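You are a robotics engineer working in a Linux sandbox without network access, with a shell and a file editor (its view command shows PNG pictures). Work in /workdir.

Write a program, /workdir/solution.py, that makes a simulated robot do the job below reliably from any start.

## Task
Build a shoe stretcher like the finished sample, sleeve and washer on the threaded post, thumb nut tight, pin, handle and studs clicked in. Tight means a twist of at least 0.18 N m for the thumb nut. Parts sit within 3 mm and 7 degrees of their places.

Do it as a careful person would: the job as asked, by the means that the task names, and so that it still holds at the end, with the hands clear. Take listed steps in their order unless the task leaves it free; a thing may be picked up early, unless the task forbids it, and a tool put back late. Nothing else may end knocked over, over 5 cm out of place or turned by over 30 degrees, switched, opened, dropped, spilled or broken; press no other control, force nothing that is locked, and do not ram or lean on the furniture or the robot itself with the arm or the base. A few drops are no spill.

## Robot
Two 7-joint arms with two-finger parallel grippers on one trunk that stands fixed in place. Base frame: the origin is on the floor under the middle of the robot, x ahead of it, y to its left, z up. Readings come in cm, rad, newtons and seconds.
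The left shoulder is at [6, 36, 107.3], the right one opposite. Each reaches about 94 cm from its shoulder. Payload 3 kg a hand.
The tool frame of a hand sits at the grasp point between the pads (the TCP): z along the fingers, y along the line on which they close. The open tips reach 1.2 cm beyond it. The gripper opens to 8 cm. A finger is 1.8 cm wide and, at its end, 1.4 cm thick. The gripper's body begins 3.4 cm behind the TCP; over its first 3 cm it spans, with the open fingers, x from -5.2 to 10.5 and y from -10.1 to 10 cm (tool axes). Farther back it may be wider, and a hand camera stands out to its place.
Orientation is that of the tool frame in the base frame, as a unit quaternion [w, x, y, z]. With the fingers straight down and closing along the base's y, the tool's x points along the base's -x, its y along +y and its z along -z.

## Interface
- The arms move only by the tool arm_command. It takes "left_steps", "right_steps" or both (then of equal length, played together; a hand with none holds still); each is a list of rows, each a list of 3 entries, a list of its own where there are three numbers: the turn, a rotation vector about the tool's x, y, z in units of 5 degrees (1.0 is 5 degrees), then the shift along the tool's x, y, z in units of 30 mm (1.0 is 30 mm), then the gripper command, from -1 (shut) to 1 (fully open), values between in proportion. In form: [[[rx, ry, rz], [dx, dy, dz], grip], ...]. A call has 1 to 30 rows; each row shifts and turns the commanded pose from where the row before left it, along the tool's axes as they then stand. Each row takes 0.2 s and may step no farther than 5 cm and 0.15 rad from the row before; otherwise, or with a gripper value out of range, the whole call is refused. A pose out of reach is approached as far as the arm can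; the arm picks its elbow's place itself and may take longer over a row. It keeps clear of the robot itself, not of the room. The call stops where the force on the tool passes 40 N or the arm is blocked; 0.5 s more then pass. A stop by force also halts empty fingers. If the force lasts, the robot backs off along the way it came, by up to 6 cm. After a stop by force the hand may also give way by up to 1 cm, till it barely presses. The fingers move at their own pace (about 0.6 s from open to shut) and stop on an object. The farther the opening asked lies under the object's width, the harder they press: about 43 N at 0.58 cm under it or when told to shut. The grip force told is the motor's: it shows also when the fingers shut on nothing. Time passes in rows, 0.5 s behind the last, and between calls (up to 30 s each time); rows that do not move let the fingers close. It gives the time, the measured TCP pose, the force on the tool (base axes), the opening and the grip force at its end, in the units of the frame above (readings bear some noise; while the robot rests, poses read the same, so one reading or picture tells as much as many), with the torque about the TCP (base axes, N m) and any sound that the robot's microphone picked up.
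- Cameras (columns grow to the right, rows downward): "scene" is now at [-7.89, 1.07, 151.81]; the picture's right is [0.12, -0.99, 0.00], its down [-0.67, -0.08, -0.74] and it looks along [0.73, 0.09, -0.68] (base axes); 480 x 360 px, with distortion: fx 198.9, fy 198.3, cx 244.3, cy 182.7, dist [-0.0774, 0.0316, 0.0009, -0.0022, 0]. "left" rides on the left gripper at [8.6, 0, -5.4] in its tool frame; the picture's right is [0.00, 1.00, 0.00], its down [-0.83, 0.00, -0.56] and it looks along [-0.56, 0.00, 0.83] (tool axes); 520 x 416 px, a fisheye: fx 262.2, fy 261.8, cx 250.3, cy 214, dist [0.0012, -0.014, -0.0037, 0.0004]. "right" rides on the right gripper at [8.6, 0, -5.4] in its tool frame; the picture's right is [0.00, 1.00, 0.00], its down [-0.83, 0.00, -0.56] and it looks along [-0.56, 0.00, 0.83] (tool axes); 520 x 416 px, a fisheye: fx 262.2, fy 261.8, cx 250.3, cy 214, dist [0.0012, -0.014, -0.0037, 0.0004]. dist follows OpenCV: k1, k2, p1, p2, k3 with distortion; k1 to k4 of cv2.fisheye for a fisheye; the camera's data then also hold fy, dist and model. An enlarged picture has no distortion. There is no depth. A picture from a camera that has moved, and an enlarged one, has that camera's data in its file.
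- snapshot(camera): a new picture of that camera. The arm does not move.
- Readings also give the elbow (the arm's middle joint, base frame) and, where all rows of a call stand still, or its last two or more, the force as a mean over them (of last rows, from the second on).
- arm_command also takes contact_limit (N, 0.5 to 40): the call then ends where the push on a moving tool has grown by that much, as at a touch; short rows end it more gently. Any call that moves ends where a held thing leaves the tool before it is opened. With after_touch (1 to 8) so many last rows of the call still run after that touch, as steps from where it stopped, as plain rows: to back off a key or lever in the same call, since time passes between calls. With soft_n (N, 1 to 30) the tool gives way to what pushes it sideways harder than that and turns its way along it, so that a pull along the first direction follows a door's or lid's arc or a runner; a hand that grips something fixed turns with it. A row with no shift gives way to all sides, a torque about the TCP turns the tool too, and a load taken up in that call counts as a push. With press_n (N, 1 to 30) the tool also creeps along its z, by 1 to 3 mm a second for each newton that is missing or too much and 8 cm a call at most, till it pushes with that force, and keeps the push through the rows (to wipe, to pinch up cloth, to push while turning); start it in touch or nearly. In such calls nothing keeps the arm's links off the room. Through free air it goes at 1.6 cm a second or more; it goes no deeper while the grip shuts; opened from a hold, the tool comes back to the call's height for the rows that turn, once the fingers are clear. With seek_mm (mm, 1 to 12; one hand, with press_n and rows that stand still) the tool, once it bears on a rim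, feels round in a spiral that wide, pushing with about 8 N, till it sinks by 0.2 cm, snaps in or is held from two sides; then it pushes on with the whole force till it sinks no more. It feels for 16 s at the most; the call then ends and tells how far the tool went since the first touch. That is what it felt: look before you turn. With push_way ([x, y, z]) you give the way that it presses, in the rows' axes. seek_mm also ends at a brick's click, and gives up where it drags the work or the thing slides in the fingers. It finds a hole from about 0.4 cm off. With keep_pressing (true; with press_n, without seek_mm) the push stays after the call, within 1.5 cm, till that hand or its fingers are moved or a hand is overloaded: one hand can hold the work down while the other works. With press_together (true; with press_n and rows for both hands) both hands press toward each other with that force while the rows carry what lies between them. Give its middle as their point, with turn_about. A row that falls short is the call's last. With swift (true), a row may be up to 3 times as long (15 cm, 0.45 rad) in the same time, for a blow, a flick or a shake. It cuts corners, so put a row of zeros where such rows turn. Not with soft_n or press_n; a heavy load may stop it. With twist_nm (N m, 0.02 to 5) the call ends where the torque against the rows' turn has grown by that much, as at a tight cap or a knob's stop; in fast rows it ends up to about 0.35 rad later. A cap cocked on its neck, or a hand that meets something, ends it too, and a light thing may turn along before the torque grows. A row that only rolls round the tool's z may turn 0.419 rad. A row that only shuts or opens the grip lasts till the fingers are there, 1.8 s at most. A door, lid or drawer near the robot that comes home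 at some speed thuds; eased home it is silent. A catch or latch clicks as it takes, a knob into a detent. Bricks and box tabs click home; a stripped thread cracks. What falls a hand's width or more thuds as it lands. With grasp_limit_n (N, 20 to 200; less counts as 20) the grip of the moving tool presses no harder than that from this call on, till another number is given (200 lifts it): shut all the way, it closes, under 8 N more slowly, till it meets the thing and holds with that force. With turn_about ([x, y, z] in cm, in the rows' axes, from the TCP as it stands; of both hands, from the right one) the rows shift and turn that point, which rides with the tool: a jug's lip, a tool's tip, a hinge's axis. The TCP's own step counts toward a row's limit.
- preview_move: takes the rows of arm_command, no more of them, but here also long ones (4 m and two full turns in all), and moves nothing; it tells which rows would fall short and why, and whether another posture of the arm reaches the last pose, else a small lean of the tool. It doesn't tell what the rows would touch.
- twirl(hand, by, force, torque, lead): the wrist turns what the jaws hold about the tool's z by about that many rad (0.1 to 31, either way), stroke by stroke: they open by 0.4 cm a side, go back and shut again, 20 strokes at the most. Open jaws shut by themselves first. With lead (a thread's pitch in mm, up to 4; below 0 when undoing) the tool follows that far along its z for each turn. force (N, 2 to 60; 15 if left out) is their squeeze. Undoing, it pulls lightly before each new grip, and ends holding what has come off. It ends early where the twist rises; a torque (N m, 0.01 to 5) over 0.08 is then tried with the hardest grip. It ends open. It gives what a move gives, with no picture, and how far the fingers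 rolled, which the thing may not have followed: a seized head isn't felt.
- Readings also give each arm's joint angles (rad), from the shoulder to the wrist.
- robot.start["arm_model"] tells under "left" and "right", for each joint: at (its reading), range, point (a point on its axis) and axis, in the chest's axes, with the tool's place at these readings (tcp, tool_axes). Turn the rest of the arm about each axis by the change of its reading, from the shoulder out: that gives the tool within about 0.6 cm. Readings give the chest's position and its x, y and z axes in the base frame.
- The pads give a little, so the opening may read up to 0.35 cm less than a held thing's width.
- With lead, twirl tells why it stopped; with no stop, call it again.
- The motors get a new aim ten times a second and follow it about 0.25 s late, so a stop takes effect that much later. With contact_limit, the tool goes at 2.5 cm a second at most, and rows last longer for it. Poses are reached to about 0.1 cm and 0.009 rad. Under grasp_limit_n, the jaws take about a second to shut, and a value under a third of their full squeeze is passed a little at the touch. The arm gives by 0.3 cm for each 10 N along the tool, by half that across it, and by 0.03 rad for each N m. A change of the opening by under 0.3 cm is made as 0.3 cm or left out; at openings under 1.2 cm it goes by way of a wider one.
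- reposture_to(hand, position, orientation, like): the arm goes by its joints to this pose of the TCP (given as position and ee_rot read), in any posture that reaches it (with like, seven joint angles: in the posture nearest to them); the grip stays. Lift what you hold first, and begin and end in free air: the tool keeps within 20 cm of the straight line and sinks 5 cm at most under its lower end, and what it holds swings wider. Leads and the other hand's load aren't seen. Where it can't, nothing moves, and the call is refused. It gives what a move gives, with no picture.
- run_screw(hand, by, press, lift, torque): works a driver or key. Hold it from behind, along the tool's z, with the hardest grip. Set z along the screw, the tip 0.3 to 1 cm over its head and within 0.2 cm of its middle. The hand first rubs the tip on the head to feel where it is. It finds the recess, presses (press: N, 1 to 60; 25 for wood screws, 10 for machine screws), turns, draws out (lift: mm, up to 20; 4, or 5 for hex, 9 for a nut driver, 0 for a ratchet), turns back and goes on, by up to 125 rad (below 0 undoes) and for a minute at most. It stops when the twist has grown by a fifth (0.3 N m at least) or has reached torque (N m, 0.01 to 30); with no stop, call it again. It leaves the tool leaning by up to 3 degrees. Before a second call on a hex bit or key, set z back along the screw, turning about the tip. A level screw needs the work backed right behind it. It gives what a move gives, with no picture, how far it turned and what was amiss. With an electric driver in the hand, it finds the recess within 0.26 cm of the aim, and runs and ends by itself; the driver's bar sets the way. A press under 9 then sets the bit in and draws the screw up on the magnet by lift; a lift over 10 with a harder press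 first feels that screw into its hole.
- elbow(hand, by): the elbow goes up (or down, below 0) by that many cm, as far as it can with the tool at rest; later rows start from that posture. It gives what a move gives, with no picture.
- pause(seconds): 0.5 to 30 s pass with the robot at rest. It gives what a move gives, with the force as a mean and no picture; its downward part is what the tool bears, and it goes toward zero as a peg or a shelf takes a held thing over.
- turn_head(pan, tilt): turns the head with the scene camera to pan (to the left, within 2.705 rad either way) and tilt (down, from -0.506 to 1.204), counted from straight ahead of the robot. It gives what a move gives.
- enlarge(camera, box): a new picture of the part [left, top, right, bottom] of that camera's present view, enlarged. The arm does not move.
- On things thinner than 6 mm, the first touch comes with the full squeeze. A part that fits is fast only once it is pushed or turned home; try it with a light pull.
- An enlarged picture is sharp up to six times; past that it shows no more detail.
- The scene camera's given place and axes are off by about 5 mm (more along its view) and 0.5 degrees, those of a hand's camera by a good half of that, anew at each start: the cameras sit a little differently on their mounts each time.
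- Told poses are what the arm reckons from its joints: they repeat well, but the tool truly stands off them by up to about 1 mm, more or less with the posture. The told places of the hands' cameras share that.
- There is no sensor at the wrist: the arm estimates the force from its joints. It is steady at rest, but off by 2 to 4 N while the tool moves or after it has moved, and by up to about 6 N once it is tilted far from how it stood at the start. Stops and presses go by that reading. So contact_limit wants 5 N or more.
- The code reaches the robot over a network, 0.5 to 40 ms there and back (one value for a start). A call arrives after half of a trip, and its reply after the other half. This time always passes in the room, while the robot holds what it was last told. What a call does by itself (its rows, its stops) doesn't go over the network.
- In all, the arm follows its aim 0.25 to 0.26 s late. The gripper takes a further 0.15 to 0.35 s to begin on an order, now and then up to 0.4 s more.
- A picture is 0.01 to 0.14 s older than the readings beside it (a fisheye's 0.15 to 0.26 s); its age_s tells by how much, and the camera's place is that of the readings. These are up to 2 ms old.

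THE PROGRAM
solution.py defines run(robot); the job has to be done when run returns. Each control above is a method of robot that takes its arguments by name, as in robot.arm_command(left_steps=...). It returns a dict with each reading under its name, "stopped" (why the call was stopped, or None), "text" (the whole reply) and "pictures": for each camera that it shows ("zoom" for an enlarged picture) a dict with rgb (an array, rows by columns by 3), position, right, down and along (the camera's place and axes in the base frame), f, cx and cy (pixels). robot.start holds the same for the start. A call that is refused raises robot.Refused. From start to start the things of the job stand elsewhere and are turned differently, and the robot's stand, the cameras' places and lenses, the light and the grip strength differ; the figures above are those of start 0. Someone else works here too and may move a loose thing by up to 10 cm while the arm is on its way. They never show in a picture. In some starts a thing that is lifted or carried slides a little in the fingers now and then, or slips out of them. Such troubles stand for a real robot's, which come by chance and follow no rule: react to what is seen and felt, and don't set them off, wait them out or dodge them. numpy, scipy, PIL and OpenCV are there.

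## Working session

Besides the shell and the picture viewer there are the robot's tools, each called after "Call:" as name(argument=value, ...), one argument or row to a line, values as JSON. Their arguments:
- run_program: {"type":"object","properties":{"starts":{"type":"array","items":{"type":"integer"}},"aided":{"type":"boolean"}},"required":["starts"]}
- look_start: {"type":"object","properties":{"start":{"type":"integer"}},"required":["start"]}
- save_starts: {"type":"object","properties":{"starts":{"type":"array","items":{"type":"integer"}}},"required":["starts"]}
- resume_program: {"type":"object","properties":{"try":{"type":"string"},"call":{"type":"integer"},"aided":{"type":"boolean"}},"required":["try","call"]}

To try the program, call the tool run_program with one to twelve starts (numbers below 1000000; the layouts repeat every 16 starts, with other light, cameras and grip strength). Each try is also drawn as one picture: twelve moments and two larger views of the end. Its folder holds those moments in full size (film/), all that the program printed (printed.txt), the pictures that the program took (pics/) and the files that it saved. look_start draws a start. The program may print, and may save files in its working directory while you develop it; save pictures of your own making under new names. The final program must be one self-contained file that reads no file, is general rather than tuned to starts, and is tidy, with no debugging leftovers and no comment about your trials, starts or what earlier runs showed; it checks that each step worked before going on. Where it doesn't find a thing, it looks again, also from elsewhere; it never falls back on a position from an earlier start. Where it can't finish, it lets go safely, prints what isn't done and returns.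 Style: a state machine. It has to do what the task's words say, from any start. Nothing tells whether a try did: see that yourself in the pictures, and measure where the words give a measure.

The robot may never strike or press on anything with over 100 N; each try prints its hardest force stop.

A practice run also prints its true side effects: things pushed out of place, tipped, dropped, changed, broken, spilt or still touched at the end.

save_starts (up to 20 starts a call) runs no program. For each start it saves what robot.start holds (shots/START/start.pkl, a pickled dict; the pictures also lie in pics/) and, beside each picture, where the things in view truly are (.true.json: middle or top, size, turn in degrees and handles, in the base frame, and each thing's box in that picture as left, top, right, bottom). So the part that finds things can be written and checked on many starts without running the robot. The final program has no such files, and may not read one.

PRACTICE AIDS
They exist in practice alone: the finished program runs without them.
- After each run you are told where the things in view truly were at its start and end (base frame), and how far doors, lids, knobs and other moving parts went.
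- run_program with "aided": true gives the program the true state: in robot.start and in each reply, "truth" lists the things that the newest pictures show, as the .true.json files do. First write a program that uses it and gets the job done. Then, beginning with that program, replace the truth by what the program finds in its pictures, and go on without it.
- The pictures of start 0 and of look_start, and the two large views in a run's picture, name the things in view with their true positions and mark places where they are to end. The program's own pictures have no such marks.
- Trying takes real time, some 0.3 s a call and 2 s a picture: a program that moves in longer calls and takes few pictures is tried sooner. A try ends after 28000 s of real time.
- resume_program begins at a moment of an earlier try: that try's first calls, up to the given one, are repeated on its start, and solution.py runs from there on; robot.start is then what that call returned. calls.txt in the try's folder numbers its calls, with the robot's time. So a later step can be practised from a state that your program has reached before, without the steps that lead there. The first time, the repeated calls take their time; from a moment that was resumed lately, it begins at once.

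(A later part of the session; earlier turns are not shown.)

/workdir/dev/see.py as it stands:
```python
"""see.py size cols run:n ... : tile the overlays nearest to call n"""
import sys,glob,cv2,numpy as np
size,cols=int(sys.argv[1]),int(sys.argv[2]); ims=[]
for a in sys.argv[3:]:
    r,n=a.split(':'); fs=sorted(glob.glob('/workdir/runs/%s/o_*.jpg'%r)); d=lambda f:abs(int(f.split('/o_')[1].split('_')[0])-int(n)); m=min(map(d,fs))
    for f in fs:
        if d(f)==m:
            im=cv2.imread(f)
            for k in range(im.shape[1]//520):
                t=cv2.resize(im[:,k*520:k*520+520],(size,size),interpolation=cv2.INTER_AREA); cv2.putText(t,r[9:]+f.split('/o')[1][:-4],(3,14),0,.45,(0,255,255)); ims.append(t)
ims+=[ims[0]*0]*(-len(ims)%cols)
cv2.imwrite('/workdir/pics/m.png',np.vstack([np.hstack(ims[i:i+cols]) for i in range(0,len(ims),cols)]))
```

View /workdir/pics/m.png

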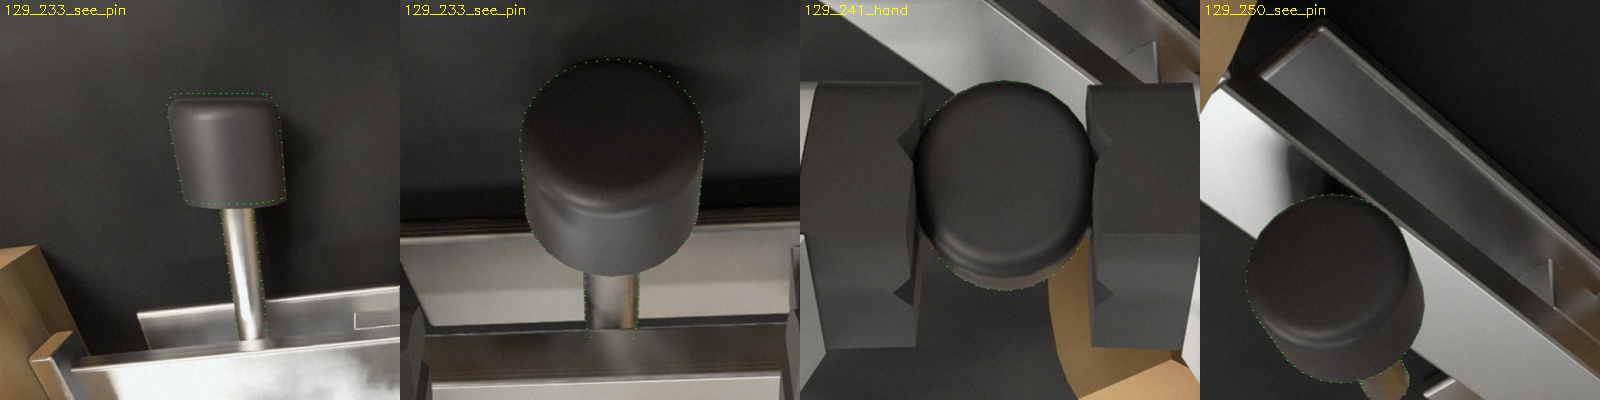

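```bash
cd /workdir && grep -E "  see .* sup 0\.[0-6]" runs/03[0-4]_*/notes.txt | cut -c1-130 | sed 's/runs.//;s/.notes.txt//' ; python3 dev/see.py 260 6 034_start129:599 034_start135:274 034_start135:315 034_start140:644 034_start140:650 034_start129:660; cat src/30_vision.py | sed -n 60,259p
```

```text
030_start52:[254 277s]   see left toe sup 0.59 seen 1.00 [55.41 14.27 77.79] moved [ 0.23  0.13 -0.01] [-0.1  0.3 -
031_start101:[386 609s]   see handle sup 0.50 seen 1.00 [ 45.02 -14.25  76.83] moved [0.03 0.02 0.03] [-0.2 -0.   0
031_start107:[89 87s]   see right toe sup 0.42 seen 1.00 [61.73 29.37 76.03] moved [-0.    0.06  0.03] [-0.1 -0.2 -
031_start107:[301 308s]   see frame sup 0.69 seen 0.88 [62.41 12.79 76.  ] moved [-0.04  0.09  0.  ] [ 0.1  0.1 -1.
032_start111:[100 126s]   see sleeve sup 0.68 seen 0.89 [58.98  2.78 76.28] moved [ 0.04 -0.01  0.06] [-0.1 -0.1  0
032_start112:[199 205s]   see right toe sup 0.21 seen 0.89 [68.34 10.27 75.74] moved [-0.2  -0.24 -0.56] [-2.2  5.8
032_start112:[249 273s]   see right toe sup 0.21 seen 0.94 [64.6  30.94 79.08] moved [ 1.33 -0.1   0.19] [-1.4  3.8
032_start115:[110 142s]   see right toe sup 0.44 seen 1.00 [75.04 14.03 76.03] moved [-0.03 -0.09  0.03] [ 0.1 -0.2
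033_start66:[186 207s]   see right toe sup 0.64 seen 1.00 [58.52 22.93 77.45] moved [ 0.33 -0.22 -0.35] [-0.6 -1.1 
033_start66:[367 425s]   see left toe sup 0.55 seen 1.00 [57.22 27.05 77.58] moved [ 0.01  0.35 -0.22] [ 1.7 -0.2  
033_start69:[339 410s]   see right toe sup 0.59 seen 1.00 [35.28 27.47 77.8 ] moved [-0.    0.13  0.  ] [0.1 0.2 0.
033_start71:[256 261s]   see left toe sup 0.59 seen 1.00 [61.58 19.84 77.84] moved [-0.04 -0.03  0.04] [-0.1  0.4 -
033_start78:[179 212s]   see right toe sup 0.60 seen 1.00 [51.06  0.59 77.83] moved [-0.04  0.06  0.03] [0.4 0.2 0.
033_start78:[314 392s]   see bridge sup 0.45 seen 1.00 [58.71 -4.4  77.15] moved [ 0.11 -0.01  0.06] [ 0.1 -0.8 -0.
034_start129:[599 739s]   see left stud sup 0.56 seen 1.00 [66.02  3.82 77.02] moved [0.02 0.07 0.24] [-1.4 -0.3  1
034_start129:[634 780s]   see left stud sup 0.00 seen 0.00 [67.77 19.9  79.18] moved [0. 0. 0.] [0. 0. 0.]
034_start129:[660 806s]   see left stud sup 0.43 seen 1.00 [67.96 19.57 79.56] moved [-0.34 -0.34  0.51] [-7.2  6. 
034_start131:[57 64s]   see frame sup 0.40 seen 0.84 [79.59 -4.14 76.06] moved [2.24 1.9  0.06] [ 1.1 -3.3  1.3]
034_start133:[377 443s]   see handle sup 0.12 seen 0.85 [ 50.4  -12.04  76.89] moved [-0.08  0.5  -0.01] [-4.8 -1.2
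034_start133:[745 913s]   see left stud sup 0.04 seen 1.00 [50.44 10.1  77.7 ] moved [-0.28  0.13 -0.02] [ 3.1  3.8
034_start134:[618 785s]   see right stud sup 0.58 seen 0.87 [68.87 16.22 76.75] moved [ 0.19 -0.05 -0.11] [-2.9 -6.
034_start135:[84 85s]   see left toe sup 0.05 seen 1.00 [63.83 17.72 75.95] moved [-0.07 -0.3  -0.05] [ 0.  -0.  -1
034_start135:[245 261s]   see pin sup 0.28 seen 0.87 [68.38  3.08 76.61] moved [ 0.22 -0.31 -0.45] [-6.7 -4.7 -3.9]
034_start135:[274 287s]   see pin sup 0.29 seen 1.00 [68.18  3.43 77.58] moved [ 0.15 -0.14 -0.2 ] [ 4.9 -5.5  9.3]
034_start135:[308 331s]   see pin sup 0.56 seen 1.00 [68.13  3.39 76.14] moved [-0.21  0.08 -0.53] [ 8.9 18.1 -0.3]
034_start135:[315 338s]   see pin sup 0.60 seen 1.00 [68.09  3.42 76.13] moved [-0.05  0.02 -0.01] [1.7 2.  0. ]
034_start140:[378 487s]   see pin sup 0.55 seen 1.00 [65.45  4.74 76.88] moved [ 0.09 -0.04  0.01] [-0.1 -1.1  1.3]
034_start140:[418 545s]   see handle sup 0.68 seen 1.00 [ 53.59 -24.52  76.82] moved [-0.04  0.02  0.02] [ 0.6 -0.7
034_start140:[601 799s]   see right stud sup 0.38 seen 1.00 [57.37  6.04 77.  ] moved [-0.01  0.09  0.26] [ 0.7  2.
034_start140:[625 827s]   see right stud sup 0.58 seen 1.00 [57.3   5.94 76.93] moved [0.03 0.04 0.22] [ 1.1  1.4 -
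034_start140:[644 846s]   see right stud sup 0.61 seen 1.00 [59.94  4.56 77.04] moved [-0.45  0.08  0.34] [ 1.4  8.
034_start140:[650 853s]   see right stud sup 0.57 seen 1.00 [59.96  4.51 76.93] moved [ 0.03 -0.05  0.19] [ 1.7  3.
034_start141:[56 64s]   see frame sup 0.32 seen 0.93 [78.    9.76 75.96] moved [ 2.86 -0.17 -0.04] [-1.7  1.4 -0.2]
034_start141:[547 664s]   see right stud sup 0.41 seen 1.00 [68.3  12.31 76.6 ] moved [-0.08 -0.12  0.41] [-0.   3.
034_start141:[671 818s]   see left stud sup 0.43 seen 0.67 [65.95 11.21 76.65] moved [ 0.1  -0.05 -0.05] [-2.4  0.6

def sample(image, pixels):
    grid = np.asarray(pixels, np.float32).reshape(-1, *pixels.shape[-2:])
    values = cv2.remap(image, grid, None, cv2.INTER_LINEAR, borderMode=cv2.BORDER_REPLICATE)
    return values.reshape(pixels.shape[:-1] + image.shape[2:])


def hidden(points, eye, bodies, slack=0.02):
    """Which of the points the bodies, pairs of shape and pose, hide from the eye."""
    result = np.zeros(len(points), bool)
    for shape, T in bodies:
        back = inverse(T)
        local, lens = apply(back, points), apply(back, eye)
        rays = unit(local - lens)
        for corners, planes, _ in shape.solids:
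            middle = corners.mean(0)
            passing = np.linalg.norm(np.cross(rays, middle - lens), axis=1)
            near = np.flatnonzero(
                ~result & (passing < np.linalg.norm(corners - middle, axis=1).max()))
            here = local[near] @ planes[:, :3].T + planes[:, 3] + slack
            there = planes[:, :3] @ lens + planes[:, 3] + slack
            crossing = here / (here - there + 1e-12)
            enter = np.where(here > 0, np.where(there > 0, 2.0, crossing), 0.0).max(1)
            leave = np.where((here <= 0) & (there > 0), crossing, 1.0).min(1)
            result[near] = enter < leave
    return result


class Outline:
    """The edges of some bodies that a picture should show."""

    def __init__(self, picture, bodies, others=(), spacing=3.0):
        eye = picture.camera[:3, 3]
        columns = []
        for shape, T in bodies:
            to_eye = unit(apply(inverse(T), eye) - shape.points)
            a, b = ((side * to_eye).sum(1) for side in shape.sides)
            border = (a > 0) != (b > 0)
            shown = np.flatnonzero(border | (shape.sharp & (np.minimum(a, b) > 0.12)))
            seen_length = shape.lengths[shown] * np.linalg.norm(
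                np.cross(shape.tangents[shown], to_eye[shown]), axis=1)
            run = np.cumsum(seen_length) * picture.scale(apply(T, shape.middle)) / spacing
            shown = shown[np.diff(np.floor(run), prepend=0) > 0]
            outward = shape.sides[0][shown] + shape.sides[1][shown]
            columns.append((apply(T, shape.points[shown]), shape.tangents[shown] @ T[:3, :3].T,
                            outward @ T[:3, :3].T))
        columns = [np.concatenate(column) for column in zip(*columns)]
        free = ~hidden(columns[0], eye, bodies)
        self.whole = max(free.sum(), 1)
        free &= picture.holds(picture.project(columns[0]))
        free[free] = ~hidden(columns[0][free], eye, others)
        self.points, self.tangents, outward = (column[free] for column in columns)
        self.picture = picture
        self.pixels = picture.project(self.points)
        along = unit(picture.project(self.points + 0.01 * self.tangents) - self.pixels)
        normals = along[:, ::-1] * (1, -1)
        out = picture.project(self.points + 0.01 * outward) - self.pixels
        self.normals = normals * np.where((normals * out).sum(1) < 0, -1, 1)[:, None]

    def jacobian(self, pivot):
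        """How the pixels move with a shift of the bodies and a turn about the pivot."""
        shift = np.stack([self.picture.project(self.points + 1e-3 * e) - self.pixels
                          for e in np.eye(3)], 2) / 1e-3
        return np.concatenate([shift, np.cross((self.points - pivot)[:, None], shift)], 2)

    def scan(self, reach):
        """Finds the steps in tone that lie across each edge point."""
        offsets = np.arange(-reach - 2, reach + 3, dtype=float)
        lines = self.pixels[:, None] + offsets[:, None] * self.normals[:, None]
        along = (self.normals[:, ::-1] * (1, -1))[:, None]
        tones = sum(sample(self.picture.tones, lines + k * along) for k in (-1.5, 0, 1.5)) / 3
        slope = np.linalg.norm(tones[:, 2:] - tones[:, :-2], axis=2) / 2
        before, at, after = slope[:, :-2], slope[:, 1:-1], slope[:, 2:]
        floor = 0.6 + 2.0 * np.percentile(slope, 30)
        peak = (at > before) & (at >= after) & (at > floor)
        peak &= at > 0.4 * cv2.dilate(np.ascontiguousarray(at), np.ones((1, 9), np.uint8))
        self.steps = offsets[2:-2] + np.clip(
            0.5 * (before - after) / np.minimum(before - 2 * at + after, -1e-6), -0.5, 0.5)
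        self.strength = np.where(peak, at / (at + 2 * floor), 0.0)

    def match(self, moved, width):
        """For edge points moved along their normals: the way left to go, and its weight."""
        left = self.steps - moved[:, None]
        worth = self.strength * np.exp(-0.5 * (left / width) ** 2)
        rows, best = np.arange(len(left)), worth.argmax(1)
        return left[rows, best], worth[rows, best]


def freedom(shift, spin, axes=np.eye(4)):
    """How far a pose may be off: cm along and degrees about the three axes."""
    return block_diag(axes[:3, :3] * shift, axes[:3, :3] * np.radians(spin))


class Fit:
    """Fits the pose of a group of bodies to the edges in pictures.

    A sight is a picture, the bodies as they stand to the pose, and other bodies
    that may hide them. The pose holds for the last sight; the cameras of the others
    may stand off by the discord. support is the share of the expected edges that
    was found, seen the share of all edges that were in view, and evidence the
    number of edge points found less that of those missed."""

    def __init__(self, sights, guess, pivot, basis, discord=0.06):
        offset = freedom(discord, 0)[:, :3 * (len(sights) > 1 and discord > 0)]
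        self.bases = [np.hstack([basis, offset * (sight is not sights[-1])]) for sight in sights]
        self.sights, self.guess, self.pivot = sights, guess, pivot
        self.pose, self.support, self.seen, self.evidence = guess, 0.0, 0.0, 0
        self.play = LOOSE_PLAY if any(len(bodies) > 1 for _, bodies, _ in sights) else RIGID_PLAY
        outlines, best = self._outlines(np.zeros(6 + offset.shape[1])), -np.inf
        self.fewest = 0.7 * sum(len(outline.points) for outline, _ in outlines)
        for state in self._search(outlines) if outlines else ():
            state, support, seen, evidence = self._refine(state)
            merit = support - 0.004 * state @ state
            if merit > best:
                best, self.support, self.seen, self.evidence = merit, support, seen, evidence
                self.pose = self._moved(self.bases[-1] @ state)
            if self.support > 0.93:
                break

    def _moved(self, change):
        return pose(change[:3]) @ about(self.pivot, change[3:]) @ self.guess

    def _outlines(self, state):
        """The outline in each sight, and how its pixels move with the state."""
        result = []
        for (picture, bodies, others), basis in zip(self.sights, self.bases):
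            outline = Outline(picture, placed(self._moved(basis @ state), bodies), others)
            if len(outline.points) > 8:
                result.append((outline, outline.jacobian(self.pivot + basis[:3] @ state) @ basis))
        return result

    @staticmethod
    def _search(outlines):
        """The few best poses from a random search that narrows round by round."""
        every = max(1, sum(len(o.points) for o, _ in outlines) // 140)
        rows = np.concatenate([(J * o.normals[..., None]).sum(1) for o, J in outlines])
        stiffness, modes = np.linalg.eigh(rows.T @ rows / len(rows))
        stiffness = np.sqrt(np.abs(stiffness))
        random = np.random.default_rng(0)
        states = random.normal(size=(3000, len(modes))) * random.uniform(0, 1.8, (3000, 1))
        for width in np.geomspace(max(0.3 * np.linalg.norm(stiffness), 2.5), 1.8, 6):
            score = np.concatenate([np.exp(-0.5 * (o.picture.edge_gaps(
                o.pixels[::every] + np.tensordot(states, J[::every], (1, 2)),
                o.normals[::every]) / width) ** 2) for o, J in outlines], 1).mean(1)
            states = states[np.argsort(0.004 * (states ** 2).sum(1) - score)[:400]]
            leaders = distinct(states, states @ modes * stiffness, 1.3 * width, 12)
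            steps = random.normal(size=(len(leaders), 90, len(modes)))
            steps[:, 0] = 0
            steps *= np.minimum(0.45 * width / (stiffness + 1e-9), 0.5)
            states = (leaders[:, None] + steps @ modes.T).reshape(-1, len(modes))
        return leaders[:3]

    def _refine(self, state):
        for widths in ((3.0, 2.2, 1.6), (2.0, 1.4, 1.2), (1.2, 1.2, 1.2)):
            outlines, begin = self._outlines(state), state
            if not outlines:
                return state, 0.0, 0.0, 0
            for outline, _ in outlines:
                outline.scan(10)
            for width in widths:
                normal, pull, found = np.eye(len(state)), -state, []
                for outline, J in outlines:
                    rows = (J * outline.normals[..., None]).sum(1)
                    slack = np.hypot(1, self.play * outline.picture.scale(outline.points[0]))
                    left, weight = outline.match(rows @ (state - begin), width * slack)
                    normal += rows.T @ (rows * weight[:, None]) / slack ** 2
                    pull = pull + rows.T @ (weight * left) / slack ** 2
                    found.append((weight > 0.1) & (np.abs(left) < 1.3 * slack))
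                state = state + np.linalg.solve(normal, pull)
        return state, *self._judge([outline for outline, _ in outlines], np.concatenate(found))

    def _judge(self, outlines, found):
        """Support, share seen and evidence. Edges of every direction have to be found,
        or else a long thing would pass when it is shifted along itself."""
        runs = (np.vstack([outline.tangents for outline in outlines]) @ circle(1, 0, sides=12).T) ** 4
        weakest = ((found @ runs + 1) / (runs.sum(0) + 1)).min()
        return (min(found.sum() / max(len(found), self.fewest), weakest + 0.12),
                len(found) / sum(outline.whole for outline in outlines), 2 * found.sum() - len(found))


def best_fit(sights, guess, pivot, usual, wide):
    """The fit within the usual freedom, unless the wide one gives a clearly better fit."""
    fit = Fit(sights, guess, pivot, usual)
    if fit.support < 0.88:
        other = Fit(sights, guess, pivot, wide)
        if other.support > fit.support + 0.1:
            note("    wide fit %.2f > %.2f" % (other.support, fit.support))  #DEV
            return other
    return fit


def distinct(items, places, distance, count):
    """The first few items whose places lie a distance apart."""
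    free, chosen = np.ones(len(items), bool), []
    while free.any() and len(chosen) < count:
        chosen.append(free.argmax())
        free &= np.linalg.norm(places - places[chosen[-1]], axis=1) > distance
    return items[chosen]
```

View /workdir/pics/m.png

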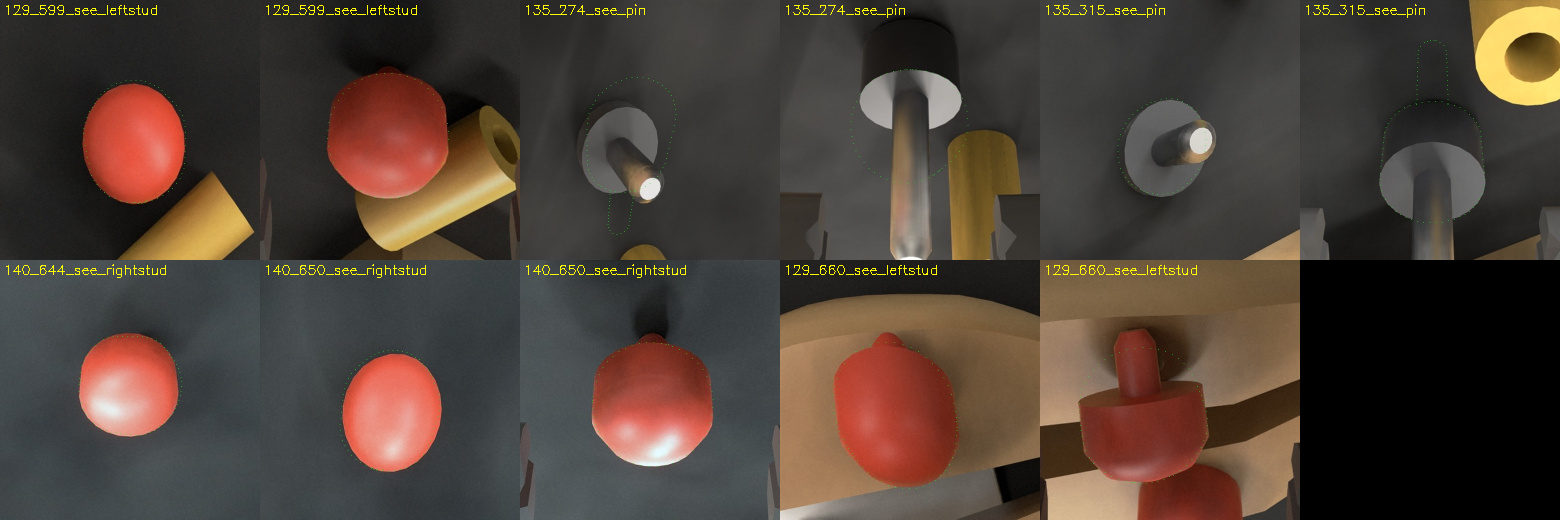

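```bash
cd /workdir; grep -n -A4 -E '"stud"|"pin"' src/20_shapes.py; sed -n '/^def lathe/,/^$/p;/^def circle/,/^$/p' src/*.py; cat src/38_clearance.py; cat dev/at.py; cat dev/t_twin.py
```

```text
153:    "pin": Shape([(lathe([(0.845, 0), (0.845, 1.03), (0.805, 1.14), (0.7, 1.2)]), BLACK),
154-                  (shank(0, 2.8), STEEL)]),
155-    "handle": handle_shape(),
156:    "stud": Shape([(lathe([(0.897, 0), (0.897, 0.7), (0.66, 1.055), (0.36, 1.185)]), RED),
157-                   (shank(0, 0.9), RED)]),
158-    "peg block": Shape([(box((-13.45, 13.45), (-1.79, 1.79), (0, 2.2)), WOOD),
159-                        (box((10.55, 11.75), (-1.79, 1.79), (2.2, 2.9)), WOOD)],
160-                       [(circle(0.37, 2.2, x), Z) for x in (4.5, -2.0, -6.8, -11.5)]),
def circle(radius, z, x=0.0, y=0.0, sides=24):
    a = np.arange(sides) * 2 * np.pi / sides
    return np.stack([x + radius * np.cos(a), y + radius * np.sin(a), np.full(sides, z)], 1)

def lathe(profile, x=0.0, y=0.0, sides=24):
    """The corners of a round solid, from its (radius, height) pairs."""
    return np.vstack([circle(r, z, x, y, sides) for r, z in profile])


# ---------------------------------------------------------------- clearance


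def skin(xs, ys, zs, spacing=1.1):
    """Points all over the faces of a box."""
    points = box(*(np.linspace(*span, int(np.ceil(np.ptp(span) / spacing)) + 1)
                   for span in (xs, ys, zs)))
    return points[~in_box(points, points.min(0), points.max(0))]


# In the tool's axes: the gripper's body, its plug, the camera, the wrist.
HAND_POINTS = np.vstack([
    skin((-2.1, 2.1), (-10, 10), (-10, -3.7)), skin((-5.2, -3), (-1.6, 1.6), (-10, -4.5)),
    skin((3.2, 9.8), (-2.5, 2.5), (-10, -5.15)), skin((10.7, 11.6), (-2.5, 2.5), (-10, -7.5)),
    lathe([(6.9, -11.6), (6.9, -13.8)] + [(4.7, z) for z in range(-27, -14, 3)], sides=32)])


def finger_points(openings, room=0.0, stroke=0.0):
    """Points on both fingers for each of the openings, with some room round them
    and with what the pads sweep as the opening narrows by the stroke."""
    pad = skin((-0.88 - room, 0.88 + room), (-stroke / 2, 1.45 + room), (-0.55, 1.18), 0.45)
    shank = skin((-1.05 - room, 1.05 + room), (0.8, 1.55 + room), (-3.4, -0.55), 0.55)
    shank[:, 1] += np.interp(shank[:, 2], (-2, -0.55), (1.25, 0))
    finger = np.vstack([pad, shank]) + np.multiply.outer(openings, Y / 2)[:, None]
    return np.hstack([finger, finger * (1, -1, 1)])


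def touches(points, bodies, margin):
    """Which of the points lie within the margin of one of the bodies."""
    result = np.zeros(len(points), bool)
    for shape, T in bodies:
        result |= shape.probe(apply(inverse(T), points), margin) >= 0
    return result


def clashes(clouds, bodies, margin):
    """Which of the clouds of points come within the margin of the table or of a body."""
    low, high = clouds.min(1) - margin, clouds.max(1) + margin
    result = low[:, 2] < TABLE
    for shape, T in bodies:
        corners = apply(T, shape.corners)
        near = np.flatnonzero(~result & (low < corners.max(0)).all(1) & (high > corners.min(0)).all(1))
        rows, columns = np.nonzero(clouds[near, :, 2] < corners[:, 2].max() + margin)
        result[near[rows[touches(clouds[near[rows], columns], [(shape, T)], margin)]]] = True
    return result


def fingers_clash(tools, openings, bodies, margin=0.0, **extent):
    """Where the fingers have no room; their tips may just rest on something."""
    return clashes(spread(tools, finger_points(openings, **extent)) + Z * 0.08, bodies, margin)

"""at.py: bench_at(run,call) rebuilds the planner from the notes"""
exec(open('/workdir/dev/logs.py').read())
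import os
np.set_printoptions(precision=2,suppress=True,linewidth=200)
def bench_at(r,i):
    L=load(r); rd=dict(L[0][2])
    for n,k,o in L[1:i+1]:
        if n not in('enlarge','snapshot') and not isinstance(o,str): rd.update(o)
    arms=[Arm(None,s,rd) for s in('left','right')]; b=Bench(); p=Planner(b,arms)
    f='/workdir/runs/%s/benches.pkl'%r
    if os.path.exists(f):
        b.lying,b.fitted,b.extent,p.site=[x for c,x in pickle.load(open(f,'rb')) if c<=i][-1]; return b,p
    for l in open('/workdir/runs/%s/notes.txt'%r):
        m=re.match(r'\[(\d+) (\d+)s\] +(.*)',l)
        if not m or int(m[1])>i: continue
        x=m[3]; f=[float(v) for v in re.findall(r'-?\d+\.?\d*',x)]
        if x.startswith('CHECK') and 'True' in x: n=x[6:x.rindex(' left ')]; b.fit(n,pose(PARTS[n].seat))
        if x.startswith('frame sup'): b.lying['frame']=flat(f[2],f[3],76,yaw_of(b.lying['frame'])+np.radians(f[-1]))
        if mm:=re.match(r'found ([a-z ]+) \d',x):
            u=unit(np.array(f[5:8])); T=turn(unit(np.cross(u,Z))*np.arccos(u[2])); b.lying[mm[1]]=pose(f[1:4])@turn(Z*(np.radians(f[4])-yaw_of(T)))@T; b.bed(mm[1])
        if x.startswith('site here') and b.extent is None: b.measure_extent()
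    return b,p
def why(b,p,name,T,w):
    named=[(n,[(KINDS[n].shape,b.place_of(n))]) for n in [*b.lying,*b.fitted] if n!=name]+[('backdrop',[(BACKDROP,b.lying['sample'])])]; hp=apply(T,HAND_POINTS)[None]
    if hp[0,:,2].min()<76.7: return 'low'
    return 'H%s F%s e%s'%([n for n,x in named if clashes(hp,x,.7)[0]],[n for n,x in named if fingers_clash(T[None],np.array([w+TIGHT]),x,stroke=TIGHT)[0]],np.array([a.chain.solve([T])[1][0] for a in p.arms]))
__name__='x'; exec(open('/workdir/dev/t_fit.py').read())
for r in sys.argv[1:]:
    for i,st,part,see,f,pics,W,done in cases(r):
        if not see or part not in('handle','nut') or part not in W: continue
        T=W[part]; kind=KINDS[part]
        if part=='handle' and abs(T[2,3]-80.8)<.3 or part=='nut' and T[2,3]>79: continue
        oth=[(KINDS[n].shape,P) for n,P in W.items() if n!=part]
        sights=[(p,[(kind.shape,SAME)],p.hand+oth) for p in pics]; piv=apply(T,kind.shape.middle); basis=kind.resting_leeway(T,.3,.1)
        if part=='handle': T[:3,3]=f[2:5]
        F=Fit(sights,T,piv,basis); t=time.time()
        print(r[4:],i,part,'%.2f'%F.support,F.evidence,[Fit(sights,F.pose@w,piv,basis).evidence for w in kind.twins if apply(F.pose@w,kind.shape.corners)[:,2].min()>75.2],'%.0fs'%(time.time()-t),flush=True)
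```

```bash
cd /workdir && cat src/32_search.py; cat dev/logs.py; python3 dev/see.py 520 3 034_start140:650 034_start129:684 034_start129:599
```

```text
# ---------------------------------------------------------------- search by colour

CELL, LAYER, LAYERS = 0.25, 0.5, 12


def colour_maps(picture):
    """For each material, how well every pixel of a whole picture suits it."""
    rgb = cv2.GaussianBlur(np.float32(picture.rgb), (0, 0), 0.7)
    width, height = picture.size
    greys = rgb[(np.ptp(rgb, axis=2) < 0.22 * rgb.max(2)) & (rgb.max(2) < 245)]
    white = np.average(greys, 0, greys.max(1) ** 4)
    r, g, b = np.moveaxis(rgb * white.mean() / white + 4, 2, 0)
    table = np.percentile(g[20:height // 2, width // 5:-width // 5], 40)

    def over(value, low, high):
        return np.clip((value - low) / (high - low), 0, 1)

    hue = (g - b) / np.maximum(r - b, 1)
    warm = over(1 - b / r, 0.12, 0.24) * over(hue, 0.33, 0.45) * over(r / table, 0.8, 1.2)
    warm = np.maximum(warm, 0.9 * over(np.minimum(r, g) / np.percentile(r, 99.95), 0.82, 0.9))
    red = over(1 - g / r, 0.35, 0.48) * over(hue, 0.33, 0.2)
    blue = over(1 - r / b, 0.2, 0.32)
    grey = over(np.abs(r - b) / np.maximum(r, b), 0.26, 0.14)
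    return np.stack([warm, warm, red, blue, grey * over(g / table, 1.35, 1.9),
                     grey * over(g / table, 2.4, 1.7)], 2).astype(np.float32)


@functools.lru_cache(maxsize=None)
def top_view(kind, rest):
    """Points on the upper side of a resting thing with their materials and weights,
    and points round it with the material that should not show there."""
    corners = apply(kind.lies[rest], kind.shape.corners)
    low, high = corners.min(0), corners.max(0)
    grid = np.stack(np.meshgrid(np.arange(low[0] - 0.9, high[0] + 1, 0.2),
                                np.arange(low[1] - 0.9, high[1] + 1, 0.2),
                                np.arange(high[2], low[2] - 0.1, -0.1), indexing="ij"), 3)
    solid = kind.shape.probe(apply(inverse(kind.lies[rest]), grid.reshape(-1, 3)), 0.04)
    solid = solid.reshape(grid.shape[:3])
    first = (*np.indices(solid.shape[:2]), (solid >= 0).argmax(2))
    filled = solid[first] >= 0
    points, materials = grid[first][filled], solid[first][filled]
    away = cv2.distanceTransform(np.uint8(~filled), cv2.DIST_L2, 3)
    random = np.random.default_rng(0)
    ring = random.permutation(grid[first][(away > 2.2) & (away < 3.3)])[:40]
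    distances = np.linalg.norm(ring[:, None, :2] - points[:, :2], axis=2)
    ring[:, 2] = (points[:, 2] * (distances < 2)).max(1)
    rarity = np.bincount(materials)[materials] ** -0.5
    chosen = random.choice(len(points), 70, p=rarity / rarity.sum())
    telling = materials != BLACK
    return points[chosen], materials[chosen], ring, materials[telling][distances[:, telling].argmin(1)]


def paint(picture, bodies):
    """For each material, the pixels of the picture that the bodies cover with it."""
    masks = np.zeros((BLACK + 1, *picture.rgb.shape[:2]), np.uint8)
    for shape, T in bodies:
        for k, (corners, _, material) in enumerate(shape.solids):
            pixels = picture.project(apply(T, np.vstack([corners, shape.points[shape.owners == k]])))
            outline = cv2.convexHull(pixels.round().astype(np.int32))
            cv2.fillConvexPoly(masks[material], outline, 1)
            cv2.polylines(masks[material], [outline], True, 1, 2)
    masks[[WOOD, BRASS]] = masks[WOOD] | masks[BRASS]
    return masks > 0


class Overview:
    """The colours of whole pictures, laid out over the table in layers of height."""

    def __init__(self, pictures):
        eyes = np.array([picture.camera[:2, 3] for picture in pictures])
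        self.origin = eyes.min(0) - (22, 40)
        xs, ys = (np.arange(a, b, CELL) for a, b in zip(self.origin, eyes.max(0) + (46, 40)))
        heights = TABLE + LAYER * np.arange(LAYERS)
        grid = np.array([np.dstack(np.meshgrid(xs, ys, z, indexing="ij")) for z in heights], np.float32)
        self.layers = np.zeros(grid.shape[:3] + (BLACK + 1,), np.float32)
        self.views = []
        for picture in pictures:
            pixels = np.array([picture.project(layer) for layer in grid], np.float32)
            lens = np.zeros(picture.rgb.shape[:2], np.float32)
            cv2.circle(lens, picture.centre.astype(int).tolist(), int(picture.focal[0]), 1, -1)
            weight = (30 / np.linalg.norm(grid - np.float32(picture.camera[:3, 3]), axis=3)) ** 8
            lens[paint(picture, picture.hand + picture.load).any(0)] = 0
            weight *= sample(lens, pixels) * picture.holds(pixels, 0)
            self.views.append((picture, colour_maps(picture), pixels, weight))
        total = 1e-9 + sum(weight for *_, weight in self.views)
        for *_, weight in self.views:
            weight /= total

    def lay_out(self, materials, known):
        """Fills the layers for some materials. Known bodies never count against a
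        material, as they may hide it, nor for their own."""
        self.layers[:] = 0
        for picture, colours, pixels, weight in self.views:
            covered = paint(picture, known)
            for material in materials:
                image = colours[..., material].copy()
                image[covered[material] | (covered.any(0) & (image < 0.4))] = 0.4
                self.layers[..., material] += sample(image, pixels) * weight

    def look_up(self, cells, points, materials):
        """The layers' values at points that are counted from each of the cells."""
        steps = np.round(points / (CELL, CELL, LAYER)).astype(int)
        strides = np.array(self.layers.strides) // self.layers.itemsize
        offsets = steps[:, :2] @ strides[1:3] + np.clip(steps[:, 2], 0, LAYERS - 1) * strides[0]
        return self.layers.take((cells @ strides[1:3])[:, None] + offsets + materials, mode="clip")

    def rate(self, kind, rest, cells, move):
        """How well the colours suit a thing that is moved so from each of the cells."""
        points, materials, ring, ring_materials = top_view(kind, rest)
        ring = apply(move, ring)
        around = np.minimum(self.look_up(cells, ring, ring_materials),
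                            self.look_up(cells, ring * (1, 1, 0), ring_materials))
        return self.look_up(cells, apply(move, points), materials).mean(1) - 0.7 * around.mean(1)

    def placements(self, kind, rest, lift, bench):
        """Ratings and poses for a thing that rests in one way, so high above the table."""
        points, materials, _, _ = top_view(kind, rest)
        main = np.bincount(materials[materials != BLACK]).argmax()
        own = points[materials == main]
        anchor = own[np.linalg.norm(own - own.mean(0), axis=1).argmin()] + Z * lift
        stride = 1 if kind.shape.radius < 3 else 2
        layer = self.layers[min(round(anchor[2] / LAYER), LAYERS - 1), ::stride, ::stride, main]
        cells = np.argwhere(layer > 0.41) * stride
        places = np.column_stack([self.origin + cells * CELL, np.full(len(cells), TABLE)])
        free = bench.vacant(places + Z * (anchor[2] - 0.05))
        if lift:
            free &= touches(places + Z * lift, bench.bodies(), kind.shape.radius / 2)
        cells, places = cells[free], places[free]
        period = 2 * np.pi / (kind.turns if abs(kind.lies[rest][2, 2]) > 0.99 else 1)
        for yaw in np.arange(0, period, min(0.6 / kind.shape.radius, 0.27)):
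            move = flat(0, 0, lift, yaw) @ pose(-anchor * (1, 1, 0))
            rating = self.rate(kind, rest, cells, move)
            for k in np.argsort(-rating)[:60]:
                if rating[k] > 0.33:
                    yield rating[k], pose(places[k]) @ move @ kind.lies[rest]

    def rings(self, radii, bench):
        """Ratings and poses for a flat ring, which shows by its round edges whatever it mirrors."""
        x, y = np.mgrid[-5:6, -5:6] * CELL
        band = sum(np.exp(-((np.hypot(x, y) - radius) / 0.12) ** 2) for radius in radii)
        kernel = band * np.exp(2j * np.arctan2(y, x)) / band.sum()
        rating = np.zeros(self.layers.shape[:3])
        for picture, _, pixels, weight in self.views:
            gx, gy = np.gradient(sample(np.log(np.float32(picture.rgb) + 20), pixels), axis=(1, 2))
            slopes = (gx + 1j * gy) ** 2
            for k, ways in enumerate(slopes.sum(3) / (np.abs(slopes).sum(3) + 0.005)):
                rating[k] += weight[k] * (cv2.filter2D(ways.real, -1, kernel.real)
                                          + cv2.filter2D(ways.imag, -1, kernel.imag))
        cells, rating = np.argwhere(rating > 0.4), rating[rating > 0.4]
        places = np.column_stack([self.origin + CELL * cells[:, 1:], TABLE + LAYER * cells[:, 0]])
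        heads = [(KINDS[name].shape, T) for name, T in bench.lying.items() if KINDS[name].turns > 2]
        rating *= bench.vacant(places + Z * 0.3) & ~touches(places, heads, 0.9)
        rating *= (cells[:, 0] == 0) | touches(places - Z * LAYER, bench.bodies("sample"), 0.3)
        order = np.argsort(-rating)[:np.count_nonzero(rating)]
        return [(rating[k], pose(places[k])) for k in distinct(order, places[order], 1.1, 6)]

    def candidates(self, kind, bench, lifts):
        """The likeliest poses of a thing among those on the bench, each with its rating."""
        self.lay_out({material for _, _, material in kind.shape.solids}, bench.bodies("backdrop"))
        reach, result = 0.5 * min(kind.shape.radius, 4), []
        for rest in range(len(kind.lies)):
            found = [entry for lift in lifts for entry in self.placements(kind, rest, lift, bench)]
            found.sort(key=lambda entry: -entry[0])
            marks = np.array([np.hstack([apply(T, kind.shape.middle), reach * T[:3, 2],
                                         reach * (kind.turns < 3) * T[:3, 0]]) for _, T in found])
            result += [found[k] for k in distinct(np.arange(len(found)), marks, 1.1, 2 + 6 // len(kind.lies))]
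        return sorted(result, key=lambda entry: -entry[0])


exec(open('/workdir/dev/core.py').read())
def note(*a): pass
def show(*a): pass
def load(r): return pickle.load(open('/workdir/runs/%s/log.pkl'%r,'rb'))
def pic_at(L,i,cam=None):
    n,k,o=L[i]; d=o['pictures'][cam or ('zoom' if n=='enlarge' else k['camera'])]
    return Picture(dict(d,rgb=cv2.imdecode(d['rgb'],1)))
def truth_at(L,i):
    t={}
    for n,k,o in L[:i+1]:
        if not isinstance(o,str):
            for x in o.get('truth',[]): t[x['name']]=x
    return t
```

View /workdir/pics/m.png

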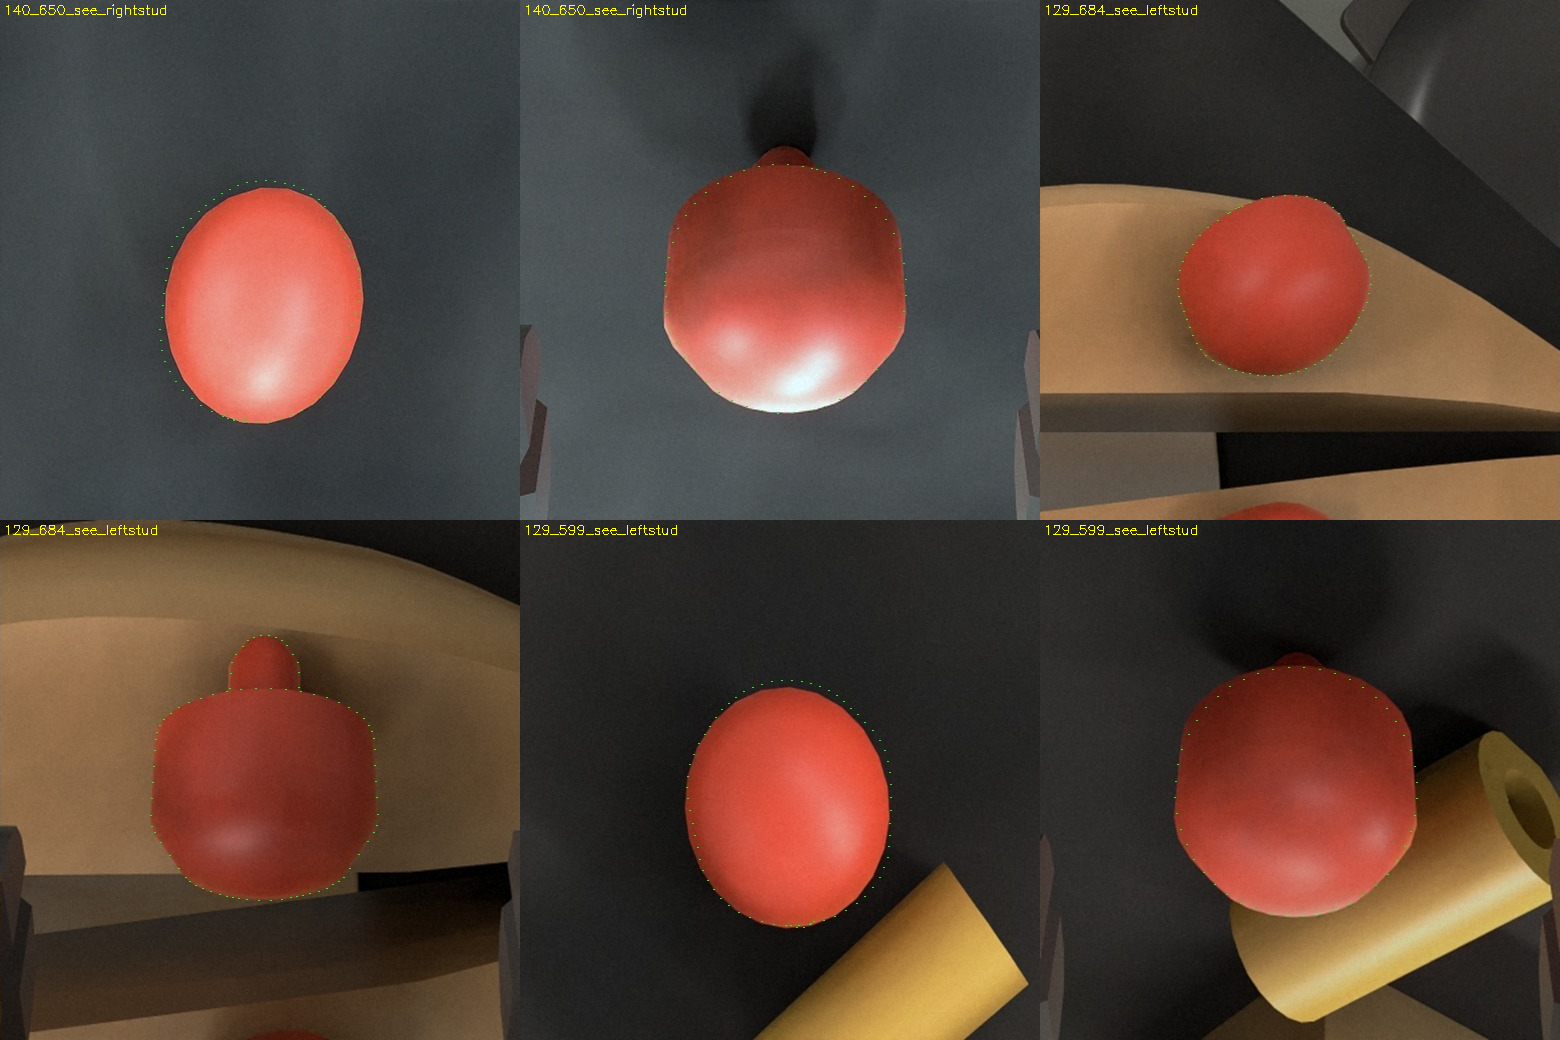

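```bash
cd /workdir && cat dev/t_fit.py; sed -n '/^def about/,/^$/p' src/10_geometry.py; cat dev/odd.py; cat dev/mocks.sh
```

```text
"""t_fit.py run...: redo the two-view fits of a log"""
exec(open('/workdir/dev/logs.py').read()); exec(open('/workdir/dev/worlds.py').read())
import re
NAMES.update({'spreader sleeve':'sleeve','washer':'washer','lock pin':'pin'})
def bench_at(L,i):
    W={}
    for t in truth_at(L,i).values():
        n=NAMES.get(t['name'])
        if n:
            R=turn(Z*np.radians(t['yaw']))@(turn(X*np.radians(t['tilt'])) if n=='handle' else SAME)
            W[n]=pose(t['centre'])@R@pose(-KINDS[n].shape.middle)
    return W
def cases(r):
    L=load(r); mounts={}; st=''; part=None
    rd=dict(L[0][2]); 
    def pic(i):
        rd=dict(L[0][2])
        for n,k,o in L[1:i]:
            if n not in('enlarge','snapshot') and not isinstance(o,str): rd.update(o)
        side=L[i][1]['camera']; a=Arm(None,side,rd); a.mount=mounts[side]; p=pic_at(L,i)
        return a.aim(p,pose(a.pose[:3,3],(p.camera@inverse(CAMERA_MOUNT))[:3,:3]))
    done=[]
    for l in open('/workdir/runs/%s/notes.txt'%r):
        m=re.match(r'\[(\d+) (\d+)s\] +(.*)',l)
        if not m: continue
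        i,x=int(m[1]),m[3]; f=[float(v) for v in re.findall(r'-?\d+\.?\d*',x)]
        if x.startswith('calibrate'): mounts[x.split()[1]]=pose(f[1:4],CAMERA_MOUNT[:3,:3])
        if x.startswith('=='): st=x[3:]
        if x.startswith('plan'): part=re.match(r'plan (.*) (left|right) grasp',x)[1]
        if x.startswith('CHECK') and 'True' in x: done.append(part)
        if (x.startswith('see') and st=='fetch') or (x.startswith('frame sup') and st in('fetch','present')):
            ids=[j for j in range(i+1) if L[j][0]=='enlarge'][-2:]
            yield i,st,part,x.startswith('see'),f,[pic(j) for j in ids],bench_at(L,i),list(done)
if __name__=='__main__':
  for r in sys.argv[1:]:
    for i,st,part,see,f,pics,W,done in cases(r):
        out=[]
        if see:
            if part in('handle','frame'): continue
            T=W.get(part)
            if T is None: T=pose(f[2:5]); T[2,3]=78.2
            if part=='pin' and T[2,3]<79.3: T[2,3]=78.8
            kind=KINDS[part]; oth=[(KINDS[n].shape,P) for n,P in W.items() if n!=part]
            sights=[(p,[(kind.shape,SAME)],p.hand+oth) for p in pics]; piv=apply(T,kind.shape.middle); basis=kind.resting_leeway(T,.3,.1)
        else:
            T=W['frame'].copy(); T[2,3]=76; oth=[(KINDS[n].shape,P) for n,P in W.items() if n not in done+['frame']]
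            sights=[(p,assembly(part),p.hand+oth) for p in pics]; piv=apply(T,KINDS[part].seat); basis=freedom((.25,.25,.1),(.15,.15,1.5))
        for d in(0,.06,.12):
            F=Fit(sights,T,piv,basis,d); e=apply(F.pose@inverse(T),piv)-piv
            out.append('%.2f [%5.2f %5.2f %5.2f]'%(F.support,*e))
        print('%4d %-5s %-10s %.2f | '%(i,'see' if see else 'frame',part,f[0])+' | '.join(out),flush=True)
def about(point, v):
    """The motion that turns by the rotation vector v round a point."""
    return pose(point) @ turn(v) @ pose(-np.asarray(point, float))

"""odd.py k: pick/put table for the odd part of mock k, with everything before it fitted"""
import sys; A=sys.argv[1:]; sys.argv=['x','-d']; __name__='x'
exec(open('/workdir/dev/stuck.py').read()); exec(open('/workdir/dev/mock.py').read())
def setup(k):
    R=Robot(k); n=R.odd.split(':')[0]; j=Job(R); b=j.bench; b.lying=dict(R.W); b.measure_extent(); p=j.planner; p.choose_site()
    if p.site is not None: b.lying['frame']=p.site; p.site=None
    for m in itertools.takewhile(lambda m:m!=n,PARTS): b.fit(m,pose(PARTS[m].seat))
    return R,b,p,n
for k in map(int,A):
    R,b,p,n=setup(k); kind=KINDS[n]; site=p.frame_goal()
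    print(k,R.odd,b.place_of(n)[:3,3],'site',site[:2,3],'blockers',p.in_the_way(n,site))
    print(' pick ok',[np.flatnonzero(np.isfinite(c)).tolist() for c in p.pick_costs(n).min(2)],'put ok',[np.flatnonzero(np.isfinite(c)).tolist() for c in p.goal_costs(n,site,b.bodies(n,'frame')).min(2)])
    print(' pick',why(b,p,n,b.place_of(n)))
    for d in(0,kind.loose):
        for T in (AROUND[::3] if kind.fastening else kind.alike[:1]): print(' seat',d,why(b,p,n,site@kind.before_seat(d)@T,placed(site,assembly(n))))
#!/bin/bash
# mocks.sh from to
export OMP_NUM_THREADS=1 OPENBLAS_NUM_THREADS=1
python3 /workdir/dev/mock.py -q $3 $(seq $1 2 $2) > /tmp/m1 2>&1 & python3 /workdir/dev/mock.py -q $3 $(seq $(($1+1)) 2 $2) > /tmp/m2 2>&1; wait; cat /tmp/m1 /tmp/m2 | sort -n | sed "s/'reach right handle'//; s/'reach right right stud'//; s/{, }//; s/site here //g"
```

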